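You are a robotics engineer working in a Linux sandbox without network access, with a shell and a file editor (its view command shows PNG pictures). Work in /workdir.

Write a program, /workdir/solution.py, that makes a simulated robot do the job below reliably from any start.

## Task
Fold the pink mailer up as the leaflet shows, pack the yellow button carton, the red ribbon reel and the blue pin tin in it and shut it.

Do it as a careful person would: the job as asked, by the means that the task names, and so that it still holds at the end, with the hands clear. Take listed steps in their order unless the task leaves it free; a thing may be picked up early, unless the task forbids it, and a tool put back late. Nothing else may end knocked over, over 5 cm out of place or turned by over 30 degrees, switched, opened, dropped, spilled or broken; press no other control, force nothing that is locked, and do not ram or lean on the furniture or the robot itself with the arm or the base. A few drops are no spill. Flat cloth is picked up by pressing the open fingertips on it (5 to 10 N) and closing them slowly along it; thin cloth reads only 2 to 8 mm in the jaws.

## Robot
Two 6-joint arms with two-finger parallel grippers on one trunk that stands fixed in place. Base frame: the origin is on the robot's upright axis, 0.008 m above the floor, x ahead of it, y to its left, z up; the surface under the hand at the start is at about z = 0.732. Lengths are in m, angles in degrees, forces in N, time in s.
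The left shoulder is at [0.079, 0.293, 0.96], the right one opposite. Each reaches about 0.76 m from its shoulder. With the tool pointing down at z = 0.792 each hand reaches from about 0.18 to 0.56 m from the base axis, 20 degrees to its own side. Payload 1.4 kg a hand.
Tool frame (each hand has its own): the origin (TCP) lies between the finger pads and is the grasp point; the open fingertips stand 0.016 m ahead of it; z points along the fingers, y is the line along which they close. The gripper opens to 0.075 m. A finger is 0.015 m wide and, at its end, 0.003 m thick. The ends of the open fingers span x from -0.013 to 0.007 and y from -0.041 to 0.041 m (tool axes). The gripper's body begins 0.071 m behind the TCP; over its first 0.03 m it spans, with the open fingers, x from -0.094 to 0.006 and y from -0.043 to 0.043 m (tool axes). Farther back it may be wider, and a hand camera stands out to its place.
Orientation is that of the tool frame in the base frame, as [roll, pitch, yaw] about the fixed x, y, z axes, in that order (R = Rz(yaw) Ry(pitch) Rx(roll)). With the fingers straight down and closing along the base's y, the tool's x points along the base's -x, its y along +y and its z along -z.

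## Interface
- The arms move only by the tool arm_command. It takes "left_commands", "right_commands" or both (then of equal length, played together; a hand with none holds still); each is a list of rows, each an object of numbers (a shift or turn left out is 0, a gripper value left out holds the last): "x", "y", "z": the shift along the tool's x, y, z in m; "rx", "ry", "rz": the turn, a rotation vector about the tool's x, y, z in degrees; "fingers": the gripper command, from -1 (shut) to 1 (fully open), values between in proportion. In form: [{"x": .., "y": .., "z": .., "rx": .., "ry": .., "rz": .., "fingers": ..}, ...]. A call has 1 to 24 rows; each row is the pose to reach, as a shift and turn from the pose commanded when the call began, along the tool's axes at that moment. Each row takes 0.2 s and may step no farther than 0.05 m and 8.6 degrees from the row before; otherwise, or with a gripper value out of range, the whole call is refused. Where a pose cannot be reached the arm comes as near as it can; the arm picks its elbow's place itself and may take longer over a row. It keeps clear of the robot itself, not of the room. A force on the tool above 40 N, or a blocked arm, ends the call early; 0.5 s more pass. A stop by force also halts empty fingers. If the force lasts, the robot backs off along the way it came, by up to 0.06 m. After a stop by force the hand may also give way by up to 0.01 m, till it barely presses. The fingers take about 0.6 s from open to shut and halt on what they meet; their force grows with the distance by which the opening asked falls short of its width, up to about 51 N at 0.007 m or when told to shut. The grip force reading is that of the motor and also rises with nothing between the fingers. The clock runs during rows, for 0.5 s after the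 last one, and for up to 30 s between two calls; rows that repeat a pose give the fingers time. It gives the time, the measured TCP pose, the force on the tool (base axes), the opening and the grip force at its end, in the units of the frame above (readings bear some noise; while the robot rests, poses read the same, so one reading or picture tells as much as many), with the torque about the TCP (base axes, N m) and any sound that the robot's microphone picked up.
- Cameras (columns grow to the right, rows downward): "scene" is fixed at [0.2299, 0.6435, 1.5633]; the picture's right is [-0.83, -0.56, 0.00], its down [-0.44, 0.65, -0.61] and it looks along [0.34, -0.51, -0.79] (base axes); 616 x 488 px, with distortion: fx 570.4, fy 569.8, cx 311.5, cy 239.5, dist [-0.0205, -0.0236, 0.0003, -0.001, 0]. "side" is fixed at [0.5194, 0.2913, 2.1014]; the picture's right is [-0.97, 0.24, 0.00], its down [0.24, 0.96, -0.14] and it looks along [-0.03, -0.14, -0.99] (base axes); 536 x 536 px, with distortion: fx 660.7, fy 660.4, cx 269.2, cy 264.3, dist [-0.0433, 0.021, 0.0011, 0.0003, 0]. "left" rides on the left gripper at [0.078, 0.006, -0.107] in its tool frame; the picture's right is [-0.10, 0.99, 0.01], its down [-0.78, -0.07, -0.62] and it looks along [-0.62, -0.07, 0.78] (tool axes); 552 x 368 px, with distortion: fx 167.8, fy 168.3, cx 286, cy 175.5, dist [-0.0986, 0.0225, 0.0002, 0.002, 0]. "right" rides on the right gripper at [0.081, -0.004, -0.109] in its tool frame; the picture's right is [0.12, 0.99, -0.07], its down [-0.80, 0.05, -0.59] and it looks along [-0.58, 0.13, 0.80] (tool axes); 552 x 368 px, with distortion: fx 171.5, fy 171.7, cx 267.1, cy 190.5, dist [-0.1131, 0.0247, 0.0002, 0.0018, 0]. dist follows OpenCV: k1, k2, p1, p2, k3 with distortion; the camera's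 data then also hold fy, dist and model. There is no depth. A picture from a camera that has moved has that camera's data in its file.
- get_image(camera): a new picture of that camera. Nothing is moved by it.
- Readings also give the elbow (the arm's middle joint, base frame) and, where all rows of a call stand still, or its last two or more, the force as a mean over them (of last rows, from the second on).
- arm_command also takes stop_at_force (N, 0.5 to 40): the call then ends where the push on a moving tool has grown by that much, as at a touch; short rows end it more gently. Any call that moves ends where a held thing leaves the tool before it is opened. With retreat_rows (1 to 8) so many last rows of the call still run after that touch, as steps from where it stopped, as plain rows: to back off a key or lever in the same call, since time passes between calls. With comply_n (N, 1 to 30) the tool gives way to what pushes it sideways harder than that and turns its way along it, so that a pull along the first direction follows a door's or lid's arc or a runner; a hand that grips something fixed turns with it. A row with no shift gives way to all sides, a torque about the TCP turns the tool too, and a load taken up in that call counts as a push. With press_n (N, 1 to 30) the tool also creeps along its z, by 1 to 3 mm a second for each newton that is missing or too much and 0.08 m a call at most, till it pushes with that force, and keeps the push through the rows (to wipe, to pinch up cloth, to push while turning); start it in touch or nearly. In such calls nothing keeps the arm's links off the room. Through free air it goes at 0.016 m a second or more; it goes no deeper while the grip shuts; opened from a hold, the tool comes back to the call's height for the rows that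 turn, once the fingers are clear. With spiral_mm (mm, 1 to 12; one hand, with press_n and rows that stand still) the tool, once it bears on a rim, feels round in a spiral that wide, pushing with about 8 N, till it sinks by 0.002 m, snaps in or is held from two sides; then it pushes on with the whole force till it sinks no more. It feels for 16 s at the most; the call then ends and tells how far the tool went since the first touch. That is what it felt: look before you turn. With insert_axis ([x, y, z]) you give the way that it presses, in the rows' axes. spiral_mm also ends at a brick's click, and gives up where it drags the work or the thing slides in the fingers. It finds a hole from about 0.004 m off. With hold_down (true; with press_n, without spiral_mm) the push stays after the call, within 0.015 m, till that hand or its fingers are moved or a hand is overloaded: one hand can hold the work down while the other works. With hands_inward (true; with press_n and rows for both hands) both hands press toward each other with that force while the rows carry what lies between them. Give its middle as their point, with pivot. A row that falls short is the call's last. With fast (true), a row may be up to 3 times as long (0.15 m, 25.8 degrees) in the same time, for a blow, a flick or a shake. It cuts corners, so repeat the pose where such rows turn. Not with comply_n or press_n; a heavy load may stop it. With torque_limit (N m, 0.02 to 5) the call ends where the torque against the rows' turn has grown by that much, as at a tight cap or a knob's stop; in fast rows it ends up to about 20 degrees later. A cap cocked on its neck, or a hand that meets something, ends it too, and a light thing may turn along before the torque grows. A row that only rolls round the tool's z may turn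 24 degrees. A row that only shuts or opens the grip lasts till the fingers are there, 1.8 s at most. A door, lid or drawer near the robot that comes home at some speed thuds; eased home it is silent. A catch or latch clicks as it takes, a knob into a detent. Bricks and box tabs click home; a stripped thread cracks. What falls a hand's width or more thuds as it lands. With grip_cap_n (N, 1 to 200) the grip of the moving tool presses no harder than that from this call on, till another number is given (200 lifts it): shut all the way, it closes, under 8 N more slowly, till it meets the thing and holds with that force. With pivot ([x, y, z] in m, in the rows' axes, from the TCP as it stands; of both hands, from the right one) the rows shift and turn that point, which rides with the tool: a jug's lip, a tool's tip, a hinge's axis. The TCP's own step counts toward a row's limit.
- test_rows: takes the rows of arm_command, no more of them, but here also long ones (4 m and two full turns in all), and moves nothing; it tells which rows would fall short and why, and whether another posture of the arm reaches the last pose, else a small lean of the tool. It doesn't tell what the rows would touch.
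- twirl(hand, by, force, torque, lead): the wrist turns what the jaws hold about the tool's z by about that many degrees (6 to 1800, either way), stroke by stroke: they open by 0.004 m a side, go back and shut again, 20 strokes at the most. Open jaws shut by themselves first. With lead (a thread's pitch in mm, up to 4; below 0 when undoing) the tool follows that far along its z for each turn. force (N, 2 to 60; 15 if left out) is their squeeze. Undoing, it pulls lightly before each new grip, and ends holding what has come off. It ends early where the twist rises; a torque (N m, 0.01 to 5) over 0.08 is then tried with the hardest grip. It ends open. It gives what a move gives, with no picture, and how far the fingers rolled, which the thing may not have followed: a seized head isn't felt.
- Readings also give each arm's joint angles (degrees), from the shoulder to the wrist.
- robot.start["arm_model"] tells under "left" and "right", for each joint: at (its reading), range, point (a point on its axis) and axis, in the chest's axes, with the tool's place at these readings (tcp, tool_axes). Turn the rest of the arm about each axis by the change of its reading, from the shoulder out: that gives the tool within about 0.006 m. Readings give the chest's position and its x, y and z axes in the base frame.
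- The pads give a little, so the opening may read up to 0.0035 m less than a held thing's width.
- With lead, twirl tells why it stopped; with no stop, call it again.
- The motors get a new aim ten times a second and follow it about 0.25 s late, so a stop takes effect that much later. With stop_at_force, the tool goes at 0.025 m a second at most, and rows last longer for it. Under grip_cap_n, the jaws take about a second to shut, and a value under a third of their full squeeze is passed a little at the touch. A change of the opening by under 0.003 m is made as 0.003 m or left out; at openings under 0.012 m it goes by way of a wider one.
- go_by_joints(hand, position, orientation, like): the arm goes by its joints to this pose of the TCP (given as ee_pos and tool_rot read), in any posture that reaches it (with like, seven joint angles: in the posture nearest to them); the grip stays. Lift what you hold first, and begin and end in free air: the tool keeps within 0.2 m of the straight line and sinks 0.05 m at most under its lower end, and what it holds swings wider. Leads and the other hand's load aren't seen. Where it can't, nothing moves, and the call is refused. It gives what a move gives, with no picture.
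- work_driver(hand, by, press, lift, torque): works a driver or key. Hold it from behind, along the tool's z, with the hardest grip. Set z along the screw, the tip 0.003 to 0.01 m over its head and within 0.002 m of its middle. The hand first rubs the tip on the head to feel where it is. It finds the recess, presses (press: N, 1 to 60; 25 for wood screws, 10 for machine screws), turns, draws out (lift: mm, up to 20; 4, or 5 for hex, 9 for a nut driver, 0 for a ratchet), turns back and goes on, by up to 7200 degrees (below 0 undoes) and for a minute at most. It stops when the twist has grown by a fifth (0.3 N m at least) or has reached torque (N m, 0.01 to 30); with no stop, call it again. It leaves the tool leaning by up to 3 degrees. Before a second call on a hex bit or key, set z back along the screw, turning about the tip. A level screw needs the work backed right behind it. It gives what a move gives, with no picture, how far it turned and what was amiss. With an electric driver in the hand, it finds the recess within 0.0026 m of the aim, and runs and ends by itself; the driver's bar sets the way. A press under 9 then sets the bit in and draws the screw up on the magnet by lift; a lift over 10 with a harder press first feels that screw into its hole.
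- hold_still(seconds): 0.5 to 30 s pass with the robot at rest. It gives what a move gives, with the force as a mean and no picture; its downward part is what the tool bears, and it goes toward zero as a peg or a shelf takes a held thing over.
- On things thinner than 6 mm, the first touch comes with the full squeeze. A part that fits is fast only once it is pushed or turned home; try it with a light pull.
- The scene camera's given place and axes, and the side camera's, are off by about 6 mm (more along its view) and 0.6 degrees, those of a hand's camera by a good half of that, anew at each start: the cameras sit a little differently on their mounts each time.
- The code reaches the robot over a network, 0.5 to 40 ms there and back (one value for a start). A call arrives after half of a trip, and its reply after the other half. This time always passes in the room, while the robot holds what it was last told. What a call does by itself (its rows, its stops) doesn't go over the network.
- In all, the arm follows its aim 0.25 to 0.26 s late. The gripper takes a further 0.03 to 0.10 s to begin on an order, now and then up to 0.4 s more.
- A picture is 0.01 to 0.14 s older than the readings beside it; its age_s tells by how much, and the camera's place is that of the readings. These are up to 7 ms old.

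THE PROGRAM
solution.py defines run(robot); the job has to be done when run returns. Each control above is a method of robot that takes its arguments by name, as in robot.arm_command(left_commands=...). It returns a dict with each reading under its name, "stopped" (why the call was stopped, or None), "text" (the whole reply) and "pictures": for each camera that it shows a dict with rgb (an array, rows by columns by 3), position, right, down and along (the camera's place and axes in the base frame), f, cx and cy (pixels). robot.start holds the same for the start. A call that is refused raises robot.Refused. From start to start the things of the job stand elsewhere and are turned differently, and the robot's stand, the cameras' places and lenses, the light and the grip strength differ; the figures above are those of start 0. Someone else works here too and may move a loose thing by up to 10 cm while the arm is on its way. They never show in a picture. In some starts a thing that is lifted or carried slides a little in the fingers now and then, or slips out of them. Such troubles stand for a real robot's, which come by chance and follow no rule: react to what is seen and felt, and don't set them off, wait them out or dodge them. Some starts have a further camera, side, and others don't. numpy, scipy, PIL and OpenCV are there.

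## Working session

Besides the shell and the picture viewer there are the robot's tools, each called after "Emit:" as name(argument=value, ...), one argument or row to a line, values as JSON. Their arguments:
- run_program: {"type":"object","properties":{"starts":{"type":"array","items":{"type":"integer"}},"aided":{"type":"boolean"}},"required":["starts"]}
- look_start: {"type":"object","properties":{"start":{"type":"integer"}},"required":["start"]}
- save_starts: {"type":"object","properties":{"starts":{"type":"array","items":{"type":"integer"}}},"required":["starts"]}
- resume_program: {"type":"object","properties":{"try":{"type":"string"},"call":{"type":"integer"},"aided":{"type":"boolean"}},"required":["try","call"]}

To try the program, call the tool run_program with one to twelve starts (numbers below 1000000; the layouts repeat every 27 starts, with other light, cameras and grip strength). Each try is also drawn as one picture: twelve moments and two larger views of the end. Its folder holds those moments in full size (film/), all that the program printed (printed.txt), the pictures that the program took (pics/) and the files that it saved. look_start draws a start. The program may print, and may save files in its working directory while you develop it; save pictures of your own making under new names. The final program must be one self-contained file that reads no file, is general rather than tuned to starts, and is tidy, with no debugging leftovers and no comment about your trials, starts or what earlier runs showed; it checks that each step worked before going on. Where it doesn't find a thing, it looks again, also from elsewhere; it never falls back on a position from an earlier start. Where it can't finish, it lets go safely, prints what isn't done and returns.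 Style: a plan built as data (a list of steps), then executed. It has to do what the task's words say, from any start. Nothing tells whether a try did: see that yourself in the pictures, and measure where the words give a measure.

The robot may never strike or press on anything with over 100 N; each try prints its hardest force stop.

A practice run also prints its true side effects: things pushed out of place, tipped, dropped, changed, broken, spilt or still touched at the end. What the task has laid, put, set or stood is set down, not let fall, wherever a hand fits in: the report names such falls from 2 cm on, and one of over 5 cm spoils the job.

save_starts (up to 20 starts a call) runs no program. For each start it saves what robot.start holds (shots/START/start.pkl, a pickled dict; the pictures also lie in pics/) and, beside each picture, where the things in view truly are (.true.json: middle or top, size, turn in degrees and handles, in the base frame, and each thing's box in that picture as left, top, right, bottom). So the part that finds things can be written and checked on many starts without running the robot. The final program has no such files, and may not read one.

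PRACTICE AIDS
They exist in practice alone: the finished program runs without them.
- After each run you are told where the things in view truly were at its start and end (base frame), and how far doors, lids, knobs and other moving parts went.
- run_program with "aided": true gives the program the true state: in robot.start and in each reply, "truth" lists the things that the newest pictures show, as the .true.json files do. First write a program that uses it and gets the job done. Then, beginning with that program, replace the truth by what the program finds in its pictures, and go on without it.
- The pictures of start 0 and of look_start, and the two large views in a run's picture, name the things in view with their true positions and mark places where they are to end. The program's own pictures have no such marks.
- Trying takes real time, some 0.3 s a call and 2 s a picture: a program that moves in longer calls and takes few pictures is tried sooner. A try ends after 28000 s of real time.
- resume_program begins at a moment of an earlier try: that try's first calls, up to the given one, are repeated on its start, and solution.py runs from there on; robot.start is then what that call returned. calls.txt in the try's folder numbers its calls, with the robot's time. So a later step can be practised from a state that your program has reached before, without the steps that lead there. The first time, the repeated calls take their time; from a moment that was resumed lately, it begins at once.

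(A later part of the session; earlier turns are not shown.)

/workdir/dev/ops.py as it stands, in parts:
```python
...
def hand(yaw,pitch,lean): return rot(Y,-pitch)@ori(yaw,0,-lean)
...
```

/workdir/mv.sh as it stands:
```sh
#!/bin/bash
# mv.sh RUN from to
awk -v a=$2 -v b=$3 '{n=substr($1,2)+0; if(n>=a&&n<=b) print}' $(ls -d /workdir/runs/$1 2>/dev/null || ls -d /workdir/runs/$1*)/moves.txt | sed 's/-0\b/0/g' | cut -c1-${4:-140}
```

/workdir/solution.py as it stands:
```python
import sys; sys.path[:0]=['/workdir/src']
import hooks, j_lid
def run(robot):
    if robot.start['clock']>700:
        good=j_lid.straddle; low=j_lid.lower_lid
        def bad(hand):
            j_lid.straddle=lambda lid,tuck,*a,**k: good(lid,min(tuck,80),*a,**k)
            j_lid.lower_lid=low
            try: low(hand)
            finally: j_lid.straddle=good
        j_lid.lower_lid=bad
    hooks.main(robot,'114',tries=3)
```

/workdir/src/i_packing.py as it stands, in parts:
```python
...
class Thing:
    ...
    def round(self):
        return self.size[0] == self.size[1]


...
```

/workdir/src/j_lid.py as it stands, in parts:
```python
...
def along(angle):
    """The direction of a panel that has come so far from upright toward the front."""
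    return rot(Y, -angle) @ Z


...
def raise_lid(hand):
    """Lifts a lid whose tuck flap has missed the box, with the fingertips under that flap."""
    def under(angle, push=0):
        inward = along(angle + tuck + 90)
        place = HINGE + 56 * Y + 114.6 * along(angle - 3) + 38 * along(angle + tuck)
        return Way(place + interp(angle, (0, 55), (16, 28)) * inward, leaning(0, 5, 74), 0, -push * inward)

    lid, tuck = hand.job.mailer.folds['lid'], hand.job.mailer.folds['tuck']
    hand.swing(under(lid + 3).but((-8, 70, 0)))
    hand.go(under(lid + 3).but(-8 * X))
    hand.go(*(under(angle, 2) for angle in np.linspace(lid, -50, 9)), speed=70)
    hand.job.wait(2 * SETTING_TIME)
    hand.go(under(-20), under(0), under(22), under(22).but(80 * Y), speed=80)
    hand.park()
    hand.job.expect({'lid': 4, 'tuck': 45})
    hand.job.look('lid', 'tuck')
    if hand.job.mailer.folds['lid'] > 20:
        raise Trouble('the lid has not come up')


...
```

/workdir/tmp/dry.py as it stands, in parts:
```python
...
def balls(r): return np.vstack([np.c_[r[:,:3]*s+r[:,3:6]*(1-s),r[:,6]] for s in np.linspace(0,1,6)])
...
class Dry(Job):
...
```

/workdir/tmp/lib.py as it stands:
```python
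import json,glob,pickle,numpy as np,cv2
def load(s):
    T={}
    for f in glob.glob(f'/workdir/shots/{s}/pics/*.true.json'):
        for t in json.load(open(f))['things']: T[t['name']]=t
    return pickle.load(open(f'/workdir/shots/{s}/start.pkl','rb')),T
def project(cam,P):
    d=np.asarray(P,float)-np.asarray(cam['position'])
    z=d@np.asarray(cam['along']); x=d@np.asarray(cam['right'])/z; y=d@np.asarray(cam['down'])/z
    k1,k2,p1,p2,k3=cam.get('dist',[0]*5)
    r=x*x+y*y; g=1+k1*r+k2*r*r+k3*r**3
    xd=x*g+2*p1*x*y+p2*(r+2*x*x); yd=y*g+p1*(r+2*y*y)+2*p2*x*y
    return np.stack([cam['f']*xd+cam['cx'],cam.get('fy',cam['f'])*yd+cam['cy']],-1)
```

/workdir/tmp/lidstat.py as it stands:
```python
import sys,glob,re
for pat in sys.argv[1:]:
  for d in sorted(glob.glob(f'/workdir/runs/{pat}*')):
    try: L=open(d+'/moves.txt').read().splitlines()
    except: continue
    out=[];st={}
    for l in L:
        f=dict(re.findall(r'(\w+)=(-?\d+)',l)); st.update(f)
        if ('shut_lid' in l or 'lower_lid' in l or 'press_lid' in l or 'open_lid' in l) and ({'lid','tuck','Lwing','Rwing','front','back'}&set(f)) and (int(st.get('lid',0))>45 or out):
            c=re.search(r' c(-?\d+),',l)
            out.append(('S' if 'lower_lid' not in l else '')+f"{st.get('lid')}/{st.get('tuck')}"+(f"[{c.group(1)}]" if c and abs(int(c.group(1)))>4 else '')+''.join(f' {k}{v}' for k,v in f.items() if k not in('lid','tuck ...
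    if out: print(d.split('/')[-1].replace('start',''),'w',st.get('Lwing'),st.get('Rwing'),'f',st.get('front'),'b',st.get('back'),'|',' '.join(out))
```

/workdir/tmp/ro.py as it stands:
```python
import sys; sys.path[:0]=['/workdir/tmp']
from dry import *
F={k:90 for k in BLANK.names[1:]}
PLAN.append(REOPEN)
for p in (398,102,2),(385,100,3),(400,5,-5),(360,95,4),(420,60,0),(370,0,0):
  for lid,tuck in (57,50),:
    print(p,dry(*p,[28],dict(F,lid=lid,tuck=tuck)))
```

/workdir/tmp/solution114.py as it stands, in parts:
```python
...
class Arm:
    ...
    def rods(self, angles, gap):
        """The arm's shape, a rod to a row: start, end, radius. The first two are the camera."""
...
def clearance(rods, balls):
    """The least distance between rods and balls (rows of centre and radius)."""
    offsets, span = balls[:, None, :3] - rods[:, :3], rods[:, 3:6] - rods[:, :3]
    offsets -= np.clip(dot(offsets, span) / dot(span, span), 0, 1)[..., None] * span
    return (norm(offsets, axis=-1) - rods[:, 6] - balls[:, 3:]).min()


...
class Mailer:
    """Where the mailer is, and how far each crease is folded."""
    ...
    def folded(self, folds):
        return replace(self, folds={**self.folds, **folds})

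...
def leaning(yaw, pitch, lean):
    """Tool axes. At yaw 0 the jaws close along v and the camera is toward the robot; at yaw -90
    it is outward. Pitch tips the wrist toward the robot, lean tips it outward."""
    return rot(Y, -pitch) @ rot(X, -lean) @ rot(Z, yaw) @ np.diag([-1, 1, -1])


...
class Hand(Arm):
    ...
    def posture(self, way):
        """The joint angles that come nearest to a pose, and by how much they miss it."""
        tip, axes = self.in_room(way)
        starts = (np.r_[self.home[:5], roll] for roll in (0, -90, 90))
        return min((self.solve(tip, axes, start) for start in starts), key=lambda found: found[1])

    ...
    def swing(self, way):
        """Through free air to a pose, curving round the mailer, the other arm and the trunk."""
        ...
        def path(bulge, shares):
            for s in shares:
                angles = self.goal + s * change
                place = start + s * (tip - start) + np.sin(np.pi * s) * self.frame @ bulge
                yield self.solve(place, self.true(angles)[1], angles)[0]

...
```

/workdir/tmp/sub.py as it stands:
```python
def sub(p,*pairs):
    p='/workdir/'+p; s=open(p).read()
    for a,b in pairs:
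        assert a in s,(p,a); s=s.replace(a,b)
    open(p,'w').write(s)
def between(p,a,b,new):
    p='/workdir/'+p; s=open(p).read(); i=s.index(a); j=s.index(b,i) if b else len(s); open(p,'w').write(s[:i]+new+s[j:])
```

```bash
cd /workdir && cut -c1-200 runs/117_start37/log.txt | tail -n +9 | grep -v look | head -22; awk '/raise_lid/{p=1} p' runs/117_start37/moves.txt | head -50 | sed 's/-0\b/0/g' | cut -c1-110
```

```text
#1238 943s [27] shut_lid right FAIL the lid gapes 397,104,3 lid=54 tuck=48
#1275 980s [] raise_lid right FAIL Trouble('the lid has not come up')['raise_lid:100'] 407,99,6 lid=44
#1324 1026s [] raise_lid right FAIL Trouble('the lid has not come up')['raise_lid:100'] 459,85,30
#1360 1052s [] raise_lid right FAIL OutOfReach('the right hand cannot reach that far')['raise_lid:93', 'go:137', 'track:128'] 459,85,30
#1396 1074s [] raise_lid right FAIL OutOfReach('the right hand cannot reach that far')['raise_lid:93', 'go:137', 'track:128'] 459,84,30
#1412 1083s GAVE UP
#1412 1083s end real 690 cpu 39
#1260 raise_lid:91 r -77,131,83 e-2,0,-1 f-1,-2,-1 g0 c2,-2,0,0 
#1262 raise_lid:92 r -76,60,84 e-1,-1,0 f1,1,0 g0 c2,-2,0,0 
#1266 raise_lid:93 r 147,65,169 e10,4,-2 f0,0,0 g0 c101,-6,0,53 lid=27 tuck=43
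#1269 raise_lid:95 r -19,142,168 e2,1,1 f-1,0,0 g0 c9,-7,0,4 lid=44 tuck=47
#1271 raise_lid:96 r 1,189,131 e1,-1,1 f0,0,0 g0 c9,-7,0,4 
#1277 - r -18,183,132 e1,0,1 f1,0,-1 g0 c-1,-1,0,0 
#1279 - r -33,198,229 e3,-1,4 f0,0,-1 g0 c-1,-1,0,0 
#1281 - r -3,190,128 e-3,0,-2 f0,0,0 g0 c-1,-1,0,0 
#1283 - l -57,124,34 e0,1,0 f0,-1,0 g0 c-1,-1,0,0 
#1285 - l -58,138,134 e4,0,3 f0,-1,-1 g0 c-1,-1,0,0 
#1287 - l -1,192,128 e-1,2,-2 f0,-1,1 g0 c-1,-1,0,0 
#1293 hold:33 l -43,115,129 e-2,0,0 f0,-1,0 g0 c-1,-1,0,0 
#1299 hold:35 l -34,95,77 e-6,2,-3 f0,-1,1 g0 c-1,-1,0,0 
#1301 hold:36 l -31,93,61 e-6,6,-6 f0,-1,-18 g0 c-1,-1,0,0 
#1303 hold:36 l -31,92,61 e-6,5,-6 f0,0,-18 g0 c-1,-1,0,0 
#1309 raise_lid:91 r -68,130,111 e0,-1,0 f-1,1,1 g0 c-1,-1,0,1 
#1311 raise_lid:92 r -67,61,112 e0,0,1 f2,0,0 g0 c-1,-1,0,1 
#1315 raise_lid:93 r 146,64,173 e9,3,2 f-1,1,0 g0 c50,-20,0,25 
#1318 raise_lid:95 r -19,141,165 e2,0,-1 f-2,1,1 g0 c50,-20,0,25 
#1320 raise_lid:96 r 0,189,129 e0,-1,-1 f0,0,1 g0 c50,-20,0,25 
#1326 - r -115,136,128 e0,0,0 f0,0,0 g0 c0,-1,0,0 
#1328 - r -132,144,226 e4,-1,3 f0,1,-1 g0 c0,-1,0,0 
#1330 - r 2,190,132 e2,0,2 f0,0,0 g0 c0,-1,0,0 
#1332 - l -43,167,32 e0,0,0 f0,0,0 g0 c0,-1,0,0 
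#1334 - l -38,182,134 e4,-1,4 f-1,-1,-2 g0 c0,-1,0,0 
#1336 - l -3,192,129 e-3,2,-1 f0,-1,0 g0 c0,-1,0,0 
#1342 hold:33 l -42,117,128 e-1,2,-1 f0,-1,0 g0 c0,-1,0,0 
#1348 hold:35 l -30,97,77 e-2,4,-3 f-1,-1,1 g0 c0,-1,0,0 
#1350 hold:36 l -27,93,61 e-2,6,-6 f-1,0,-19 g0 c0,-1,0,0 
#1352 hold:36 l -28,94,60 e-3,7,-7 f0,0,-18 g0 c0,-1,0,0 
#1358 raise_lid:91 r -70,129,111 e-2,-2,0 f1,0,0 g0 c0,-1,0,0 
#1360 raise_lid:92 r -68,59,112 e0,-2,1 f1,0,0 g0 c0,-1,0,0 
#1362 - r -69,58,112 e-1,-1,1 f1,0,0 g0 c0,-1,0,0 
#1364 - r -74,108,178 e-1,1,1 f-1,0,0 g0 c0,-1,0,0 
#1366 - r 6,191,136 e6,1,6 f0,0,-1 g0 c-1,-2,0,0 
#1368 - l -25,89,64 e2,-4,3 f0,0,-1 g0 c-1,-2,0,0 
#1370 - l -36,110,160 e3,-2,5 f0,0,-2 g0 c-1,-2,0,0 
#1372 - l -2,193,129 e-2,3,-1 f0,-1,-1 g0 c-1,-2,0,0 
#1378 hold:33 l -41,117,128 e0,1,-1 f-1,-1,0 g0 c0,-2,0,0 
#1384 hold:35 l -29,97,78 e-1,3,-2 f-1,-2,0 g0 c0,-2,0,0 
#1386 hold:36 l -29,94,61 e-4,7,-6 f0,0,-19 g0 c0,-2,0,0 
#1388 hold:36 l -29,96,60 e-4,9,-7 f-1,0,-18 g0 c0,-2,0,0 
#1394 raise_lid:91 r -71,130,108 e-3,-1,-3 f-1,0,1 g0 c0,-2,0,0 
#1396 raise_lid:92 r -66,58,113 e1,-3,2 f0,1,-1 g0 c0,-2,0,0 
#1398 - r -66,58,114 e0,0,1 f1,0,0 g0 c0,-2,0,0 
#1400 - r -74,107,180 e-3,1,2 f0,-1,-1 g0 c0,-2,0,0 
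#1402 - r 5,189,136 e5,-1,6 f-1,0,-1 g0 c0,-2,0,0 Rtop=93
#1404 - l -28,92,62 e1,-4,2 f0,0,0 g0 c0,-2,0,0 
#1406 - l -36,111,160 e4,-3,5 f-1,-1,-1 g0 c0,-2,0,0 
#1408 - l -2,193,129 e-2,3,-1 f0,-1,-1 g0 c0,-2,0,0 
```

```bash
cd /workdir && sed -i 's/^BESIDE_LID = .*/BESIDE_LID = Way((-4, 83, 71), leaning(-90, 0, 38), 74)/' src/j_lid.py; OMP_NUM_THREADS=1 python3 tmp/ro.py; sed -i "s/    hooks.main/    hooks.REOPEN.tries=1\n    hooks.main/" solution.py
```

```text
(398, 102, 2) 
(385, 100, 3) 
(400, 5, -5) 
(360, 95, 4) 
(420, 60, 0) 
(370, 0, 0) 
```

Emit:
resume_program(
  try="114_start37",
  call=1023,
  aided=true,
)

```text
start 37: the program ran to its end; ended at 998 s after 286 calls; force stops 0; side effects: none; picture: runs/118_start37/film.png
truly, at the start (base frame, m): pink mailer middle [0.402, 0.138, 0.749], turned -104.0 degrees; yellow button carton middle [0.51, -0.096, 0.764], turned 128.0 degrees; pink mailer inside top [0.406, 0.137, 0.75], turned -104.0 degrees; red ribbon reel middle [0.338, -0.173, 0.764], turned 88.0 degrees; blue pin tin middle [0.409, -0.143, 0.764], turned 123.0 degrees; pink mailer front wall middle [0.314, 0.16, 0.749], turned to 0.0 degrees (shut 90.0, open 0.0); pink mailer right front ear middle [0.288, 0.047, 0.749], turned to -0.0 degrees (shut 90.0, open 0.0); pink mailer right outer wall middle [0.372, 0.017, 0.749], turned to -0.0 degrees (shut 90.0, open 0.0); pink mailer right wall top middle [0.364, -0.017, 0.749], turned to 0.0 degrees (shut 90.0, open 0.0); pink mailer left front ear middle [0.343, 0.272, 0.749], turned to -0.0 degrees (shut 90.0, open 0.0); pink mailer right inner wall middle [0.355, -0.05, 0.749], turned to 0.0 degrees (shut 90.0, open 0.0); pink mailer back wall middle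 [0.49, 0.116, 0.749], turned to -0.0 degrees (shut 90.0, open 0.0); pink mailer left outer wall middle [0.432, 0.259, 0.749], turned to -0.0 degrees (shut 90.0, open 0.0); pink mailer right back ear middle [0.461, 0.004, 0.749], turned to 0.0 degrees (shut 90.0, open 0.0); pink mailer left wall top middle [0.441, 0.293, 0.749], turned to 0.0 degrees (shut 90.0, open 0.0); pink mailer left back ear middle [0.517, 0.229, 0.749], turned to 0.0 degrees (shut 90.0, open 0.0)
truly, at the end (base frame, m): pink mailer middle [0.395, 0.098, 0.749], turned -87.0 degrees; yellow button carton middle [0.408, 0.049, 0.758], turned 1.0 degrees; pink mailer inside top [0.399, 0.098, 0.75], turned -87.0 degrees; red ribbon reel middle [0.417, 0.156, 0.758], turned 52.0 degrees; blue pin tin middle [0.375, 0.123, 0.758], turned 85.0 degrees; pink mailer right lid wing middle [0.402, 0.016, 0.838], turned to 89.8 degrees (shut 90.0, open 0.0); pink mailer left lid wing middle [0.393, 0.18, 0.838], turned to 90.4 degrees (shut 90.0, open 0.0); pink mailer right wall top middle [0.4, 0.008, 0.811], turned to 93.1 degrees (shut 90.0, open 0.0); pink mailer left wall top middle [0.39, 0.188, 0.811], turned to 92.7 degrees (shut 90.0, open 0.0); notions board middle [0.421, -0.147, 0.752], turned -62.0 degrees; pink mailer right outer wall middle [0.4, 0.005, 0.78], turned to 89.6 degrees (shut 90.0, open 0.0); pink mailer left outer wall middle [0.39, 0.192, 0.78], turned to 89.6 degrees (shut 90.0, open 0.0); pink mailer right inner wall middle [0.4, 0.012, 0.78], turned to 86.3 degrees (shut 90.0, open 0.0); pink mailer left inner wall middle [0.39, 0.184, 0.78], turned to 86.7 degrees (shut 90.0, open 0.0); pink mailer tuck flap middle [0.347, 0.096, 0.894], turned to 47.6 degrees (shut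 90.0, open 0.0); pink mailer lid middle [0.415, 0.099, 0.853], turned to 43.7 degrees (shut 90.0, open 0.0)
truly, parts that move: pink mailer front wall turns from 90 (shut) to 0 (open) degrees: 0 at the start, 0 to 91.2 on the way, 90.6 at the end; pink mailer right front ear turns from 90 (shut) to 0 (open) degrees: -0 at the start, -0 to -0 on the way, -0 at the end; pink mailer right outer wall turns from 90 (shut) to 0 (open) degrees: -0 at the start, -0 to 89.6 on the way, 89.6 at the end; pink mailer right wall top turns from 90 (shut) to 0 (open) degrees: 0 at the start, 0 to 93.1 on the way, 93.1 at the end; pink mailer left front ear turns from 90 (shut) to 0 (open) degrees: -0 at the start, -0 to 89.5 on the way, 89.5 at the end; pink mailer right inner wall turns from 90 (shut) to 0 (open) degrees: 0 at the start, 0 to 86.3 on the way, 86.3 at the end; pink mailer back wall turns from 90 (shut) to 0 (open) degrees: -0 at the start, -0 to 91.2 on the way, 89.7 at the end; pink mailer left outer wall turns from 90 (shut) to 0 (open) degrees: -0 at the start, -0 to 90.2 on the way, 89.6 at the end
shut the lid: the lid gapes
open the lid again: the lid has not come up
```

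```bash
cd /workdir && cut -c1-200 runs/118_start37/log.txt | tail -n +9 | grep -v look | head -22; awk '/raise_lid/{p=1} p' runs/118_start37/moves.txt | head -5 | sed 's/-0\b/0/g' | cut -c1-110; grep hold:36 runs/118_start37/moves.txt; python3 tmp/lidstat.py 118
```

```text
#1170 883s [26] bend_tuck left ok 384,101,2 tuck=59
#1248 949s [27] shut_lid right FAIL the lid gapes 389,105,3 lid=54 tuck=48
#1285 987s [] raise_lid right FAIL Trouble('the lid has not come up')['raise_lid:100'] 390,86,3 lid=44
#1301 998s GAVE UP
#1301 998s end real 477 cpu 24
#1270 raise_lid:91 r -78,132,83 e-2,1,-1 f3,-1,-1 g0 c2,-1,0,0 
#1272 raise_lid:92 r -77,61,83 e0,0,0 f3,-1,-1 g0 c2,-1,0,0 
#1276 raise_lid:93 r 149,67,169 e10,6,-3 f-1,0,0 g0 c102,-19,2,54 lid=28 tuck=45
#1279 raise_lid:95 r -21,142,167 e1,1,-1 f0,-1,0 g0 c2,-19,0,0 lid=44 tuck=48
#1281 raise_lid:96 r 1,190,130 e1,0,0 f0,-1,0 g0 c2,-19,0,0 
#1262 hold:36 l -9,87,64 e-5,4,-7 f-0,-1,-17 g72 c2,-3,0,0 
#1264 hold:36 l -9,87,63 e-5,4,-8 f-0,-1,-16 g72 c2,-3,0,0 
118_37 w 91 90 f None b 89 | 48/86[-6] 56/92[-5] 69/83 S69/59[7] S86/54[7] S86/50[7] S86/45[7] S54/48[7]
```

```bash
cd /workdir && grep -n " c%s\| c{" src/hooks.py | cut -c1-400; ls runs/118_start37/film; grep -n "127[0-9] " runs/118_start37/calls.txt | cut -c1-60
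```

```text
00_768s.png
01_773s.png
02_788s.png
03_814s.png
04_823s.png
05_856s.png
06_890s.png
07_949s.png
08_950s.png
09_955s.png
10_987s.png
11_998s.png
1270:1270 958.0 s arm_command
1271:1271 958.0 s test_rows
1272:1272 958.8 s arm_command
1273:1273 958.8 s get_image
1274:1274 958.8 s get_image
1275:1275 958.8 s get_image
1276:1276 958.8 s get_image
1277:1277 959.1 s test_rows
1278:1278 961.8 s arm_command
1279:1279 961.8 s test_rows
```

```bash
cd /workdir && grep -n "moves.txt" -B6 src/hooks.py | cut -c1-330; grep -n "def true_mailer\|def truth" -A8 src/hooks.py | cut -c1-250
```

```text
59-        for h in tracks:
60-            tip,_,pv,sp=h.true(h.angles); give=np.hstack([cross(sp,tip-pv),50*sp])/1000/STIFFNESS[:,None]; eff=np.linalg.lstsq(give,h.load+h.goal-h.angles,rcond=.02)[0][:3]@h.frame
61-            out.append(f"{h.side[0]} {f0((tip-job.frame.origin)@h.frame)} e{f0((tip-h.true(h.goal)[0])@h.frame)} f{f0(eff)} g{h.width:.0f}")
62-        fr=[f for f in traceback.extract_stack() if '/src/' in f.filename and f.filename.split('/')[-1][0] in 'ghij' and 'hooks' not in f.filename]
63-        c=''
64-        if SPY.off: t=true_mailer(); c='c'+f0(np.r_[(t.origin-job.frame.origin)@rot(Z,job.frame.yaw),t.yaw-job.frame.yaw])
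65:        print(f"#{SPY.n}",f'{fr[-1].name}:{fr[-1].lineno}' if fr else '-',*out,c,changes(),file=open('moves.txt','a'))
34:def true_mailer():
35-    t=SPY.T['pink mailer']; m=Mailer(np.array(t['centre'])*1000,t['yaw']+90).folded(SPY.ang)
36-    if SPY.off: m=replace(m,origin=to_own(m.origin),yaw=m.yaw+SPY.off[1].yaw-SPY.off[0].yaw)
37-    return m
38-def to_own(p): a,b=SPY.off; return b.origin+rot(Z,b.yaw-a.yaw)@(p-a.origin)
39-def changes():
40-    new={k:v for k,v in SPY.ang.items() if abs(v-SPY.told.get(k,0))>(1 if 'top' in k else 2.5)}; SPY.told.update(new); return ' '.join(f'{short(k)}={v:.0f}' for k,v in sorted(new.items()))
41-_look,_play,_fit,_attempt=Job.look,Job.play,f_job.fit,Zp.attempt
42-Q=[0]
```

View /workdir/runs/118_start37/film/10_987s.png

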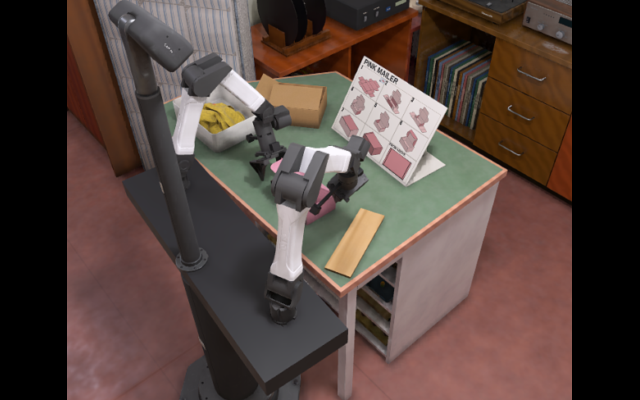

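```bash
cd /workdir && python3 - <<'E'
import sys; sys.path[:0]=['tmp']
from sub import *
sub('src/j_lid.py',('''HINGE + 56 * Y + 114.6 * along(angle - 3) + 38 * along(angle + tuck)
        return Way(place + interp(angle, (0, 55), (16, 28)) * inward, leaning(0, 5, 74), 0, -push * inward)
''','''HINGE - 30 * Y + 114.6 * along(angle - 3) + 40 * along(angle + tuck - 3)
        return Way(place + interp(angle, (0, 55), (3, 28)) * inward, leaning(-90, 50, 15), 0, -push * inward)
'''),
("""    hand.swing(under(lid + 3).but((-8, 70, 0)))
    hand.go(under(lid + 3).but(-8 * X))
""","""    hand.swing(under(lid).but((-30, 110, 30)))
    hand.go(under(lid).but((-45, 0, 10)), under(lid).but(-10 * X), speed=90)
"""))
E
OMP_NUM_THREADS=1 python3 tmp/ro.py
```

```text
(398, 102, 2) 28:arms@93-4,armsC@93+4,arms@95-3,armsC@95+1
(385, 100, 3) 28:arms@93-4,armsC@93+4,arms@95-3,armsC@95+1
(400, 5, -5) 28:arms@93-4,armsC@93+3,arms@95-3,armsC@95+1
(360, 95, 4) 28:arms@93-4,armsC@93+3,arms@95+3,armsC@95+6
(420, 60, 0) 28:arms@93-4,armsC@93+4,arms@95-3,armsC@95+2
(370, 0, 0) 28:arms@93-4,armsC@93+3,arms@95-3,armsC@95+2
```

```bash
cd /workdir && sed -i 's/HINGE - 30 \* Y + 114.6/HINGE - 22 * Y + 114.6/; s/leaning(-90, 50, 15), 0/leaning(-90, 50, 24), 0/' src/j_lid.py; OMP_NUM_THREADS=1 python3 tmp/ro.py
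```

```text
(398, 102, 2) 
(385, 100, 3) 
(400, 5, -5) 
(360, 95, 4) 
(420, 60, 0) 
(370, 0, 0) 
```

Emit:
resume_program(
  try="114_start37",
  call=1023,
  aided=true,
)

```text
start 37: the program ran to its end; ended at 996 s after 278 calls; force stops 0; side effects: none; picture: runs/119_start37/film.png
truly, at the start (base frame, m): pink mailer middle [0.402, 0.138, 0.749], turned -104.0 degrees; yellow button carton middle [0.51, -0.096, 0.764], turned 128.0 degrees; pink mailer inside top [0.406, 0.137, 0.75], turned -104.0 degrees; red ribbon reel middle [0.338, -0.173, 0.764], turned 88.0 degrees; blue pin tin middle [0.409, -0.143, 0.764], turned 123.0 degrees; pink mailer front wall middle [0.314, 0.16, 0.749], turned to 0.0 degrees (shut 90.0, open 0.0); pink mailer right front ear middle [0.288, 0.047, 0.749], turned to -0.0 degrees (shut 90.0, open 0.0); pink mailer right outer wall middle [0.372, 0.017, 0.749], turned to -0.0 degrees (shut 90.0, open 0.0); pink mailer right wall top middle [0.364, -0.017, 0.749], turned to 0.0 degrees (shut 90.0, open 0.0); pink mailer left front ear middle [0.343, 0.272, 0.749], turned to -0.0 degrees (shut 90.0, open 0.0); pink mailer right inner wall middle [0.355, -0.05, 0.749], turned to 0.0 degrees (shut 90.0, open 0.0); pink mailer back wall middle [0.49, 0.116, 0.749], turned to -0.0 degrees (shut 90.0, open 0.0); pink mailer left outer wall middle [0.432, 0.259, 0.749], turned to -0.0 degrees (shut 90.0, open 0.0); pink mailer right back ear middle [0.461, 0.004, 0.749], turned to 0.0 degrees (shut 90.0, open 0.0); pink mailer left wall top middle [0.441, 0.293, 0.749], turned to 0.0 degrees (shut 90.0, open 0.0); pink mailer left back ear middle [0.517, 0.229, 0.749], turned to 0.0 degrees (shut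 90.0, open 0.0)
truly, at the end (base frame, m): pink mailer middle [0.492, 0.122, 0.749], turned -31.0 degrees; yellow button carton middle [0.546, 0.102, 0.758], turned 56.0 degrees; pink mailer inside top [0.494, 0.126, 0.75], turned -31.0 degrees; red ribbon reel middle [0.464, 0.169, 0.758], turned 106.0 degrees; blue pin tin middle [0.478, 0.116, 0.758], turned 144.0 degrees; pink mailer left lid wing middle [0.424, 0.168, 0.841], turned to 90.5 degrees (shut 90.0, open 0.0); pink mailer left wall top middle [0.415, 0.169, 0.811], turned to 92.7 degrees (shut 90.0, open 0.0); pink mailer left outer wall middle [0.412, 0.171, 0.78], turned to 89.6 degrees (shut 90.0, open 0.0); pink mailer left inner wall middle [0.418, 0.167, 0.78], turned to 86.7 degrees (shut 90.0, open 0.0); pink mailer tuck flap middle [0.476, 0.097, 0.922], turned to -5.7 degrees (shut 90.0, open 0.0); pink mailer lid middle [0.504, 0.142, 0.856], turned to 40.8 degrees (shut 90.0, open 0.0); pink mailer front wall middle [0.462, 0.072, 0.78], turned to 90.6 degrees (shut 90.0, open 0.0); pink mailer back wall middle [0.523, 0.173, 0.78], turned to 89.4 degrees (shut 90.0, open 0.0); notions board middle [0.421, -0.147, 0.752], turned -62.0 degrees; pink mailer right lid wing middle [0.564, 0.084, 0.841], turned to 90.6 degrees (shut 90.0, open 0.0); pink mailer right wall top middle [0.569, 0.076, 0.811], turned to 93.0 degrees (shut 90.0, open 0.0)
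truly, parts that move: pink mailer front wall turns from 90 (shut) to 0 (open) degrees: 0 at the start, 0 to 91.2 on the way, 90.6 at the end; pink mailer right front ear turns from 90 (shut) to 0 (open) degrees: -0 at the start, -0 to -0 on the way, -0 at the end; pink mailer right outer wall turns from 90 (shut) to 0 (open) degrees: -0 at the start, -0 to 89.6 on the way, 89.6 at the end; pink mailer right wall top turns from 90 (shut) to 0 (open) degrees: 0 at the start, 0 to 93.1 on the way, 93 at the end; pink mailer left front ear turns from 90 (shut) to 0 (open) degrees: -0 at the start, -0 to 89.5 on the way, 89.5 at the end; pink mailer right inner wall turns from 90 (shut) to 0 (open) degrees: 0 at the start, 0 to 86.3 on the way, 86.3 at the end; pink mailer back wall turns from 90 (shut) to 0 (open) degrees: -0 at the start, -0 to 91.2 on the way, 89.4 at the end; pink mailer left outer wall turns from 90 (shut) to 0 (open) degrees: -0 at the start, -0 to 90.3 on the way, 89.6 at the end
shut the lid: the lid gapes
open the lid again: the lid has not come up
```

```bash
cd /workdir && r=119; cut -c1-200 runs/${r}_start37/log.txt | tail -n +9 | grep -v look | head -22; awk '/raise_lid/{p=1} p' runs/${r}_start37/moves.txt | head -5 | sed 's/-0\b/0/g' | cut -c1-110; grep hold:36 runs/${r}_start37/moves.txt; python3 tmp/lidstat.py $r
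```

```text
#1242 946s [27] shut_lid right FAIL the lid gapes 391,103,2 lid=54 tuck=48
#1279 984s [] raise_lid right FAIL Trouble('the lid has not come up')['raise_lid:100'] 489,109,59 lid=41 tuck=-6
#1293 996s GAVE UP
#1293 996s end real 521 cpu 23
#1264 raise_lid:91 r -101,95,119 e-2,2,-2 f1,-1,0 g0 c1,-1,0,0 
#1266 raise_lid:92 r -78,-16,92 e1,1,0 f-1,0,-1 g0 c1,-1,0,0 
#1270 raise_lid:93 r 164,-14,184 e10,3,12 f0,0,-1 g0 c100,-3,13,61 lid=25 Rtop=93 tuck=-9
#1273 raise_lid:95 r -20,64,174 e-1,1,-4 f0,1,2 g0 c97,3,0,57 lid=41 tuck=-6
#1275 raise_lid:96 r 1,190,131 e1,0,1 f0,0,-1 g0 c97,3,0,57 
#1256 hold:36 l -7,88,63 e-3,5,-8 f-0,-2,-16 g73 c1,-2,0,-0 
#1258 hold:36 l -6,88,63 e-2,5,-8 f-0,-2,-16 g73 c1,-2,0,-0 
119_37 w 91 91 f None b 90 | 50/85[-5] 59/85 70/77[8] S70/59[10] S86/53[9] S86/50[9] S86/45[9] S54/48[9]
```

```bash
cd /workdir && cat > tmp/ro3.py <<'E'
import sys; sys.path[:0]=['/workdir/tmp']
from dry import *
j=Dry(R); F={k:90 for k in BLANK.names[1:]}; j.mailer=j.frame=Mailer(np.array([385,80,745.]),1).folded(F)
h=j.hands['left']
for w in (Way((-25,92,67),leaning(-15,14,24)),Way((-7,88,69),leaning(-90,0,38),74),Way((-7,88,69),leaning(-90,0,46),74),Way((-7,88,69),leaning(-90,0,52),74),Way((-25,92,67),leaning(20,5,28)),Way((-25,92,67),leaning(35,5,30)),Way((-7,88,69),leaning(90,0,42),74)):
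    q,m=h.posture(w); r=h.rods(q,w.gap); o=[]
    for lid in range(55,-51,-15):
        B=j.mailer.folded({'lid':lid,'tuck':45}).balls(); B=B[B[:,2]>745+85]; o.append(round(clearance(r,B)))
    print(q.round(),round(m),'trunk',round(clearance(r,TRUNK)),o)
E
OMP_NUM_THREADS=1 python3 tmp/ro3.py
```

```text
[ 12.  14. 128.  19.  70.  -1.] 0 trunk 64 [9, 11, 3, -5, 17, 21, 36, 52]
[ 10.  20. 120.  32.  53. -76.] 0 trunk 63 [8, 9, 4, -6, 4, 5, 11, 20]
[  6.  21. 122.  31.  44. -80.] 0 trunk 63 [10, 11, 8, 7, 7, 8, 14, 21]
[  3.  23. 123.  30.  38. -84.] 0 trunk 63 [11, 13, 9, 9, 9, 11, 16, 22]
[  5.  23. 120.  29.  63.  27.] 0 trunk 63 [11, 14, 16, 25, 28, 33, 39, 46]
[  3.  24. 122.  28.  60.  39.] 0 trunk 63 [13, 16, 17, 29, 34, 45, 52, 62]
[ -4.  31. 122.  30.  48.  86.] 0 trunk 63 [15, 18, 12, 11, 14, 18, 18, 24]
```

```bash
cd /workdir && sed -i 's/^BESIDE_LID = .*/BESIDE_LID = Way((-4, 82, 70), leaning(90, 0, 42), 74)/' src/j_lid.py; OMP_NUM_THREADS=1 python3 tmp/ro.py; cat solution.py | tail -4
```

```text
(398, 102, 2) 
(385, 100, 3) 
(400, 5, -5) 
(360, 95, 4) 
(420, 60, 0) 
(370, 0, 0) 
            finally: j_lid.straddle=good
        j_lid.lower_lid=bad
    hooks.REOPEN.tries=1
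    hooks.main(robot,'114',tries=3)
```

Emit:
resume_program(
  try="114_start37",
  call=1023,
  aided=true,
)

```text
start 37: the program ran to its end; ended at 1670 s after 1101 calls; force stops 0; side effects: none; picture: runs/120_start37/film.png
truly, at the start (base frame, m): pink mailer middle [0.402, 0.138, 0.749], turned -104.0 degrees; yellow button carton middle [0.51, -0.096, 0.764], turned 128.0 degrees; pink mailer inside top [0.406, 0.137, 0.75], turned -104.0 degrees; red ribbon reel middle [0.338, -0.173, 0.764], turned 88.0 degrees; blue pin tin middle [0.409, -0.143, 0.764], turned 123.0 degrees; pink mailer front wall middle [0.314, 0.16, 0.749], turned to 0.0 degrees (shut 90.0, open 0.0); pink mailer right front ear middle [0.288, 0.047, 0.749], turned to -0.0 degrees (shut 90.0, open 0.0); pink mailer right outer wall middle [0.372, 0.017, 0.749], turned to -0.0 degrees (shut 90.0, open 0.0); pink mailer right wall top middle [0.364, -0.017, 0.749], turned to 0.0 degrees (shut 90.0, open 0.0); pink mailer left front ear middle [0.343, 0.272, 0.749], turned to -0.0 degrees (shut 90.0, open 0.0); pink mailer right inner wall middle [0.355, -0.05, 0.749], turned to 0.0 degrees (shut 90.0, open 0.0); pink mailer back wall middle [0.49, 0.116, 0.749], turned to -0.0 degrees (shut 90.0, open 0.0); pink mailer left outer wall middle [0.432, 0.259, 0.749], turned to -0.0 degrees (shut 90.0, open 0.0); pink mailer right back ear middle [0.461, 0.004, 0.749], turned to 0.0 degrees (shut 90.0, open 0.0); pink mailer left wall top middle [0.441, 0.293, 0.749], turned to 0.0 degrees (shut 90.0, open 0.0); pink mailer left back ear middle [0.517, 0.229, 0.749], turned to 0.0 degrees (shut 90.0, open 0.0)
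truly, at the end (base frame, m): pink mailer middle [0.605, 0.085, 0.749], turned -96.0 degrees; yellow button carton middle [0.597, 0.026, 0.758], turned -8.0 degrees; pink mailer inside top [0.609, 0.085, 0.75], turned -96.0 degrees; red ribbon reel middle [0.615, 0.141, 0.758], turned 45.0 degrees; blue pin tin middle [0.574, 0.096, 0.758], turned 79.0 degrees; pink mailer left lid wing middle [0.615, 0.167, 0.838], turned to 89.2 degrees (shut 90.0, open 0.0); pink mailer right lid wing middle [0.598, 0.003, 0.838], turned to 88.8 degrees (shut 90.0, open 0.0); pink mailer left wall top middle [0.614, 0.175, 0.811], turned to 93.4 degrees (shut 90.0, open 0.0); pink mailer right wall top middle [0.596, -0.004, 0.811], turned to 92.8 degrees (shut 90.0, open 0.0); pink mailer left outer wall middle [0.615, 0.178, 0.78], turned to 89.6 degrees (shut 90.0, open 0.0); pink mailer left inner wall middle [0.614, 0.171, 0.78], turned to 85.9 degrees (shut 90.0, open 0.0); pink mailer right outer wall middle [0.596, -0.008, 0.78], turned to 89.6 degrees (shut 90.0, open 0.0); pink mailer right inner wall middle [0.596, -0.001, 0.78], turned to 86.5 degrees (shut 90.0, open 0.0); pink mailer tuck flap middle [0.557, 0.09, 0.888], turned to 60.2 degrees (shut 90.0, open 0.0); pink mailer lid middle [0.624, 0.083, 0.853], turned to 42.6 degrees (shut 90.0, open 0.0); notions board middle [0.421, -0.147, 0.752], turned -62.0 degrees
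truly, parts that move: pink mailer front wall turns from 90 (shut) to 0 (open) degrees: 0 at the start, 0 to 91.2 on the way, 89.8 at the end; pink mailer right front ear turns from 90 (shut) to 0 (open) degrees: -0 at the start, -0 to 89.5 on the way, 89.5 at the end; pink mailer right outer wall turns from 90 (shut) to 0 (open) degrees: -0 at the start, -0 to 89.6 on the way, 89.6 at the end; pink mailer right wall top turns from 90 (shut) to 0 (open) degrees: 0 at the start, 0 to 93.1 on the way, 92.8 at the end; pink mailer left front ear turns from 90 (shut) to 0 (open) degrees: -0 at the start, -0 to 89.5 on the way, 89.5 at the end; pink mailer right inner wall turns from 90 (shut) to 0 (open) degrees: 0 at the start, 0 to 86.5 on the way, 86.5 at the end; pink mailer back wall turns from 90 (shut) to 0 (open) degrees: -0 at the start, -0 to 91.2 on the way, 90.8 at the end; pink mailer left outer wall turns from 90 (shut) to 0 (open) degrees: -0 at the start, -0 to 90.4 on the way, 89.6 at the end
shut the lid: the lid gapes
shut the lid: a hand was held up on its way
shut the lid: a hand was held up on its way
shut the lid: the lid gapes
shut the lid: a hand was held up on its way
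shut the lid: a hand was held up on its way
open the lid again: the right hand cannot reach that far
```

```bash
cd /workdir && d=$(ls -dt runs/*_start37 | head -1); r=$(basename $d | cut -d_ -f1); cut -c1-200 $d/log.txt | tail -n +9 | grep -v look | head -22; awk '/raise_lid/{p=1} p' $d/moves.txt | head -5 | sed 's/-0\b/0/g' | cut -c1-110; grep hold:36 $d/moves.txt; python3 tmp/lidstat.py $r
```

```text
#1164 880s [26] bend_tuck left ok 385,101,2 tuck=60
#1238 944s [27] shut_lid right FAIL the lid gapes 389,103,1 lid=54 tuck=48
#1275 982s [] raise_lid right ok 392,102,0 lid=-9
#1320 1025s [26] bend_tuck left ok 392,97,-0 lid=-3 tuck=60
#1388 1065s [27] shut_lid right FAIL Trouble('a hand was held up on its way')['shut_lid:128', 'go:137', 'play:57'] 393,98,-0 lid=72 tuck=68
#1437 1114s [] raise_lid right ok 436,96,2 lid=-6 tuck=48
#1482 1156s [26] bend_tuck left ok 439,89,1 lid=-2 tuck=60
#1556 1200s [27] shut_lid right FAIL Trouble('a hand was held up on its way')['shut_lid:128', 'go:137', 'play:57'] 439,91,1 lid=67 tuck=67
#1605 1249s [] raise_lid right ok 486,98,5 lid=-7 tuck=48
#1650 1291s [26] bend_tuck left ok 488,92,4 lid=-2 tuck=60
#1732 1361s [27] shut_lid right FAIL the lid gapes 516,92,1 lid=55 tuck=50
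#1769 1400s [] raise_lid right ok 519,93,0 lid=-11
#1814 1442s [26] bend_tuck left ok 522,88,-1 lid=-2 tuck=60
#1890 1491s [27] shut_lid right FAIL Trouble('a hand was held up on its way')['shut_lid:128', 'go:137', 'play:57'] 520,88,-1 lid=79 tuck=67
#1939 1540s [] raise_lid right ok 555,83,-2 lid=7
#1984 1584s [26] bend_tuck left ok 559,77,-4 lid=-2
#2064 1634s [27] shut_lid right FAIL Trouble('a hand was held up on its way')['shut_lid:128', 'go:137', 'play:57'] 559,77,-3 lid=74 tuck=65
#2100 1659s [] raise_lid right FAIL OutOfReach('the right hand cannot reach that far')['raise_lid:93', 'go:137', 'track:125'] 597,72,-6
#2116 1670s GAVE UP
#2116 1670s end real 2093 cpu 62
#1260 raise_lid:91 r -98,94,120 e-1,1,-1 f1,-2,0 g0 c3,-1,0,-1 
#1262 raise_lid:92 r -76,-16,92 e0,1,1 f0,0,-1 g0 c3,-1,0,-1 
#1266 raise_lid:93 r 156,-14,177 e5,3,5 f1,0,0 g0 c3,-1,0,-1 lid=-45 tuck=36
#1269 raise_lid:95 r -20,65,171 e0,2,-4 f-1,0,1 g0 c3,-1,0,-1 lid=-9 tuck=48
#1271 raise_lid:96 r 1,189,132 e1,-1,2 f0,0,-1 g0 c3,-1,0,-1 
#1252 hold:36 l -7,84,63 e-3,2,-7 f0,-1,-17 g72 c2,-4,0,-1 
#1254 hold:36 l -7,84,62 e-3,2,-8 f0,-0,-17 g72 c2,-4,0,-1 
#1414 hold:36 l -7,86,63 e-3,4,-7 f0,-1,-18 g73 c1,-3,0,-0 
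#1416 hold:36 l -7,85,62 e-3,3,-8 f0,-1,-17 g73 c1,-3,0,-0 
#1582 hold:36 l -7,87,62 e-3,5,-8 f0,-2,-18 g73 c2,-2,0,0 
#1584 hold:36 l -7,85,62 e-3,3,-8 f0,-1,-18 g73 c2,-2,0,0 
#1746 hold:36 l -6,86,62 e-2,4,-8 f0,-1,-18 g72 c3,-2,0,-0 
#1748 hold:36 l -6,86,62 e-2,4,-8 f0,-1,-18 g72 c3,-2,0,-0 
#1916 hold:36 l -7,87,64 e-3,5,-6 f1,-1,-19 g72 c4,-0,0,-1 
#1918 hold:36 l -6,88,61 e-2,6,-9 f1,-1,-19 g72 c4,-0,0,-1 
#2090 hold:36 l -2,86,67 e2,4,-3 f-1,-0,-20 g73 c3,0,0,-1 Ltop=94
#2092 hold:36 l -4,85,65 e1,3,-5 f-1,0,-19 g72 c3,0,0,-1 
120_37 w 90 89 f None b 89 | 46/94[-8] 55/94 70/83 S70/59[6] S86/54[6] S86/50[6] S86/45[6] S54/48[6] 8/60 3/60 10/63 10/66 13/66 13/78 16/87 33/74[12] 42/71[12] 49/71[12] 56/71[21] 60/66[39] 67/66[35] 73/66[35] S76/66[38] S72/68[40] 8/63 11/75 11/82 11/64 11/74 14/80 14/89 14/92 36/78[9] 29/70[11] 51/62[11] 39/62[11] 44/62[11] 54/62[12] 61/62[19] 61/65[35] 65/68[38] 65/64[38] 73/64[38] S67/67[44] 4/64 8/64 8/77 8/62 12/81 12/87[5] 12/99[5] 15/99[5] 30/87[10] 33/87[15] 50/78[24] 47/78[25] 54/74[31] 59/74[33] 66/69[34] 71/69[37] S85/55[29] S85/52[30] S85/47[30] S55/50[30] 0/67 8/72 8/78 12/96 12/81 12/95 26/89[6] 31/89[26] 34/84[27] 41/79[27] 47/73[27] 57/67[27] 60/67[30] 67/67[34] 71/67[37] S80/62[32] S80/65[32] 7/69 10/69 10/74 14/87 14/80[5] 16/88[7] 37/84[32] 33/76[32] 28/66[32] 33/66[32] 45/66[32] 40/66[32] 48/66[32] 59/66[33] 59/63[33] 67/63[32] 72/63[36] 72/68[36] S77/64[42] S74/64[42]
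```

```bash
cd /workdir && ./mv.sh 120_start37 1330 1372 | cut -d' ' -f1,2,4-; echo; ./mv.sh 120_start37 1660 1700 | cut -d' ' -f1,2,4-; echo; grep lower_lid runs/114_start44/moves.txt | sed 's/-0\b/0/g' | cut -d' ' -f2,4- | head -22; tail -3 runs/114_start37/cal.txt | cut -c1-250
```

```text
#1332 lower_lid:71 -54,121,169 e0,1,-1 f0,-2,0 g0 c-2,-2,0,0 
#1334 lower_lid:72 65,94,233 e-1,-1,2 f0,1,-1 g64 c-2,-2,0,0 
#1340 lower_lid:74 -14,32,150 e0,2,0 f0,-2,0 g0 c-1,0,0,0 
#1342 lower_lid:75 66,2,208 e0,-3,4 f0,1,-1 g64 c-1,0,0,0 
#1344 lower_lid:77 55,7,186 e-4,2,-6 f0,1,0 g64 c-1,0,0,0 lid=8
#1346 lower_lid:77 58,4,193 e-1,-1,1 f0,1,-1 g64 c-1,0,0,0 lid=3
#1348 lower_lid:77 48,7,184 e2,2,-3 f0,0,0 g64 c0,0,0,-2 lid=10 tuck=63
#1350 lower_lid:77 43,8,182 e6,3,2 f0,-1,-2 g64 c1,0,0,-3 
#1352 lower_lid:77 43,8,181 e6,3,2 f-1,-1,-2 g64 c1,0,0,-3 tuck=66
#1354 lower_lid:77 39,5,180 e2,0,1 f-1,-1,-2 g64 c2,1,0,-4 lid=13
#1356 lower_lid:77 35,4,170 e-4,-1,-3 f0,0,-3 g64 c4,1,0,-5 tuck=78
#1358 lower_lid:77 38,2,170 e-1,-3,-3 f0,1,-2 g64 c4,1,0,-5 
#1360 lower_lid:77 39,3,164 e-1,-2,-2 f1,1,-2 g64 c4,1,0,-6 lid=16 tuck=87
#1362 lower_lid:78 -54,182,149 e0,2,-1 f0,-1,1 g0 c4,1,0,-6 
#1364 lower_lid:79 7,7,151 e-16,2,-6 f1,1,-1 g45 c12,-2,0,-4 lid=33 tuck=74
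#1366 lower_lid:79 20,5,158 e-4,0,1 f1,0,-2 g42 c12,-2,0,-4 
#1368 lower_lid:79 7,4,143 e-3,-1,-1 f1,1,-1 g45 c12,-2,0,-4 lid=42 tuck=71
#1370 lower_lid:79 -1,5,133 e0,0,2 f1,0,-2 g45 c12,-2,0,-4 lid=49
#1372 lower_lid:79 -9,5,119 e2,0,-1 f2,0,-1 g45 c21,-2,0,-4 lid=56

#1662 lower_lid:71 -54,121,170 e0,1,0 f0,-1,0 g0 c-3,-2,0,0 
#1664 lower_lid:72 65,92,233 e0,-3,1 f-1,1,0 g63 c-3,-2,0,0 
#1670 lower_lid:74 -11,30,150 e3,0,0 f0,-1,0 g0 c1,0,0,-1 
#1672 lower_lid:75 64,4,209 e-1,-2,5 f1,0,-1 g63 c1,0,0,-1 
#1674 lower_lid:77 59,3,198 e1,-3,6 f0,1,-2 g66 c1,0,0,-1 lid=4 tuck=64
#1676 lower_lid:77 57,5,190 e-1,-1,-1 f0,1,-1 g66 c1,0,0,-1 lid=8
#1678 lower_lid:77 51,5,191 e6,0,4 f-1,0,-2 g66 c1,0,0,-1 
#1680 lower_lid:77 41,4,183 e-5,-1,-3 f0,1,-2 g66 c2,1,0,-2 tuck=77
#1682 lower_lid:77 44,4,197 e-2,-1,10 f2,0,-4 g66 c3,1,0,-2 tuck=62
#1684 lower_lid:77 42,5,178 e-3,0,-9 f0,1,-2 g66 c4,2,0,-3 lid=12 tuck=81
#1686 lower_lid:77 38,6,175 e1,1,-4 f0,0,-2 g66 c4,2,0,-3 
#1688 lower_lid:77 39,6,171 e1,1,-2 f1,0,-3 g66 c5,1,0,-3 tuck=87
#1690 lower_lid:77 41,6,163 e2,1,-3 f1,1,-3 g66 c5,1,0,-3 tuck=99
#1692 lower_lid:78 -52,184,149 e2,4,-1 f0,-1,0 g0 c5,1,0,-3 lid=15
#1694 lower_lid:79 10,4,151 e-13,-1,-6 f1,1,-3 g43 c10,1,0,-2 lid=30 tuck=87
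#1696 lower_lid:79 15,5,155 e-8,0,-2 f2,0,-3 g43 c12,0,0,-2 
#1698 lower_lid:79 20,4,157 e-3,-1,0 f2,0,-3 g43 c14,0,0,-2 
#1700 lower_lid:79 15,4,148 e5,-1,4 f1,1,-3 g46 c15,0,0,-2 lid=33

lower_lid:70 -55,118,170 e-1,-2,0 f1,3,0 g0 c-1,0,0,1 
lower_lid:71 61,95,231 e0,0,0 f0,0,0 g64 c-1,0,0,1 
lower_lid:73 -11,28,152 e3,-2,2 f0,1,0 g0 c0,0,0,0 
lower_lid:74 56,5,198 e-4,0,-6 f0,1,2 g64 c0,0,0,0 
lower_lid:76 52,6,192 e-2,1,0 f0,0,-1 g64 c0,0,0,0 lid=4
lower_lid:76 46,7,185 e0,2,-3 f-1,0,-1 g64 c0,0,0,0 tuck=63
lower_lid:76 43,6,180 e5,1,1 f-1,-1,-2 g64 c0,0,0,0 lid=8 tuck=71
lower_lid:76 43,7,180 e5,2,0 f-1,-1,-2 g64 c0,0,0,0 
lower_lid:76 40,5,179 e2,0,0 f-1,-1,-2 g64 c0,0,0,0 
lower_lid:76 30,5,168 e-9,0,-5 f0,0,-2 g64 c0,0,0,-1 tuck=88
lower_lid:76 38,4,171 e-1,-1,-2 f0,0,-2 g64 c0,0,0,-1 
lower_lid:76 42,4,167 e2,-1,1 f1,0,-3 g64 c0,0,0,-1 tuck=96
lower_lid:77 -52,180,150 e2,0,0 f-1,2,0 g0 c0,0,0,-1 
lower_lid:78 17,5,159 e-6,0,2 f0,-1,-3 g48 c0,0,0,-1 tuck=100
lower_lid:78 18,6,157 e-5,1,0 f1,-1,-3 g42 c0,0,0,-1 lid=11 tuck=104
lower_lid:78 18,5,157 e-5,0,0 f1,-1,-4 g42 c0,0,0,-1 
lower_lid:78 22,5,158 e-2,0,1 f1,-1,-4 g42 c0,0,0,-1 tuck=106
lower_lid:78 17,5,146 e7,0,2 f0,-1,-4 g45 c0,0,0,-1 tuck=116
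lower_lid:78 16,5,146 e7,0,1 f-1,-1,-3 g45 c0,0,0,-1 
lower_lid:78 16,5,145 e6,0,1 f-1,-1,-3 g45 c0,0,0,-1 
lower_lid:78 13,4,146 e4,-1,2 f-1,-1,-4 g45 c-3,1,0,0 
lower_lid:78 3,3,136 e5,-2,4 f-1,-1,-4 g45 c-4,1,0,0 lid=20 tuck=119
  cal 0.49
fit q0.68 -0.0,0.5,-0.4 1,8,-10
fit q0.88 -0.5,0.1,0.0 1,-0,-19
```

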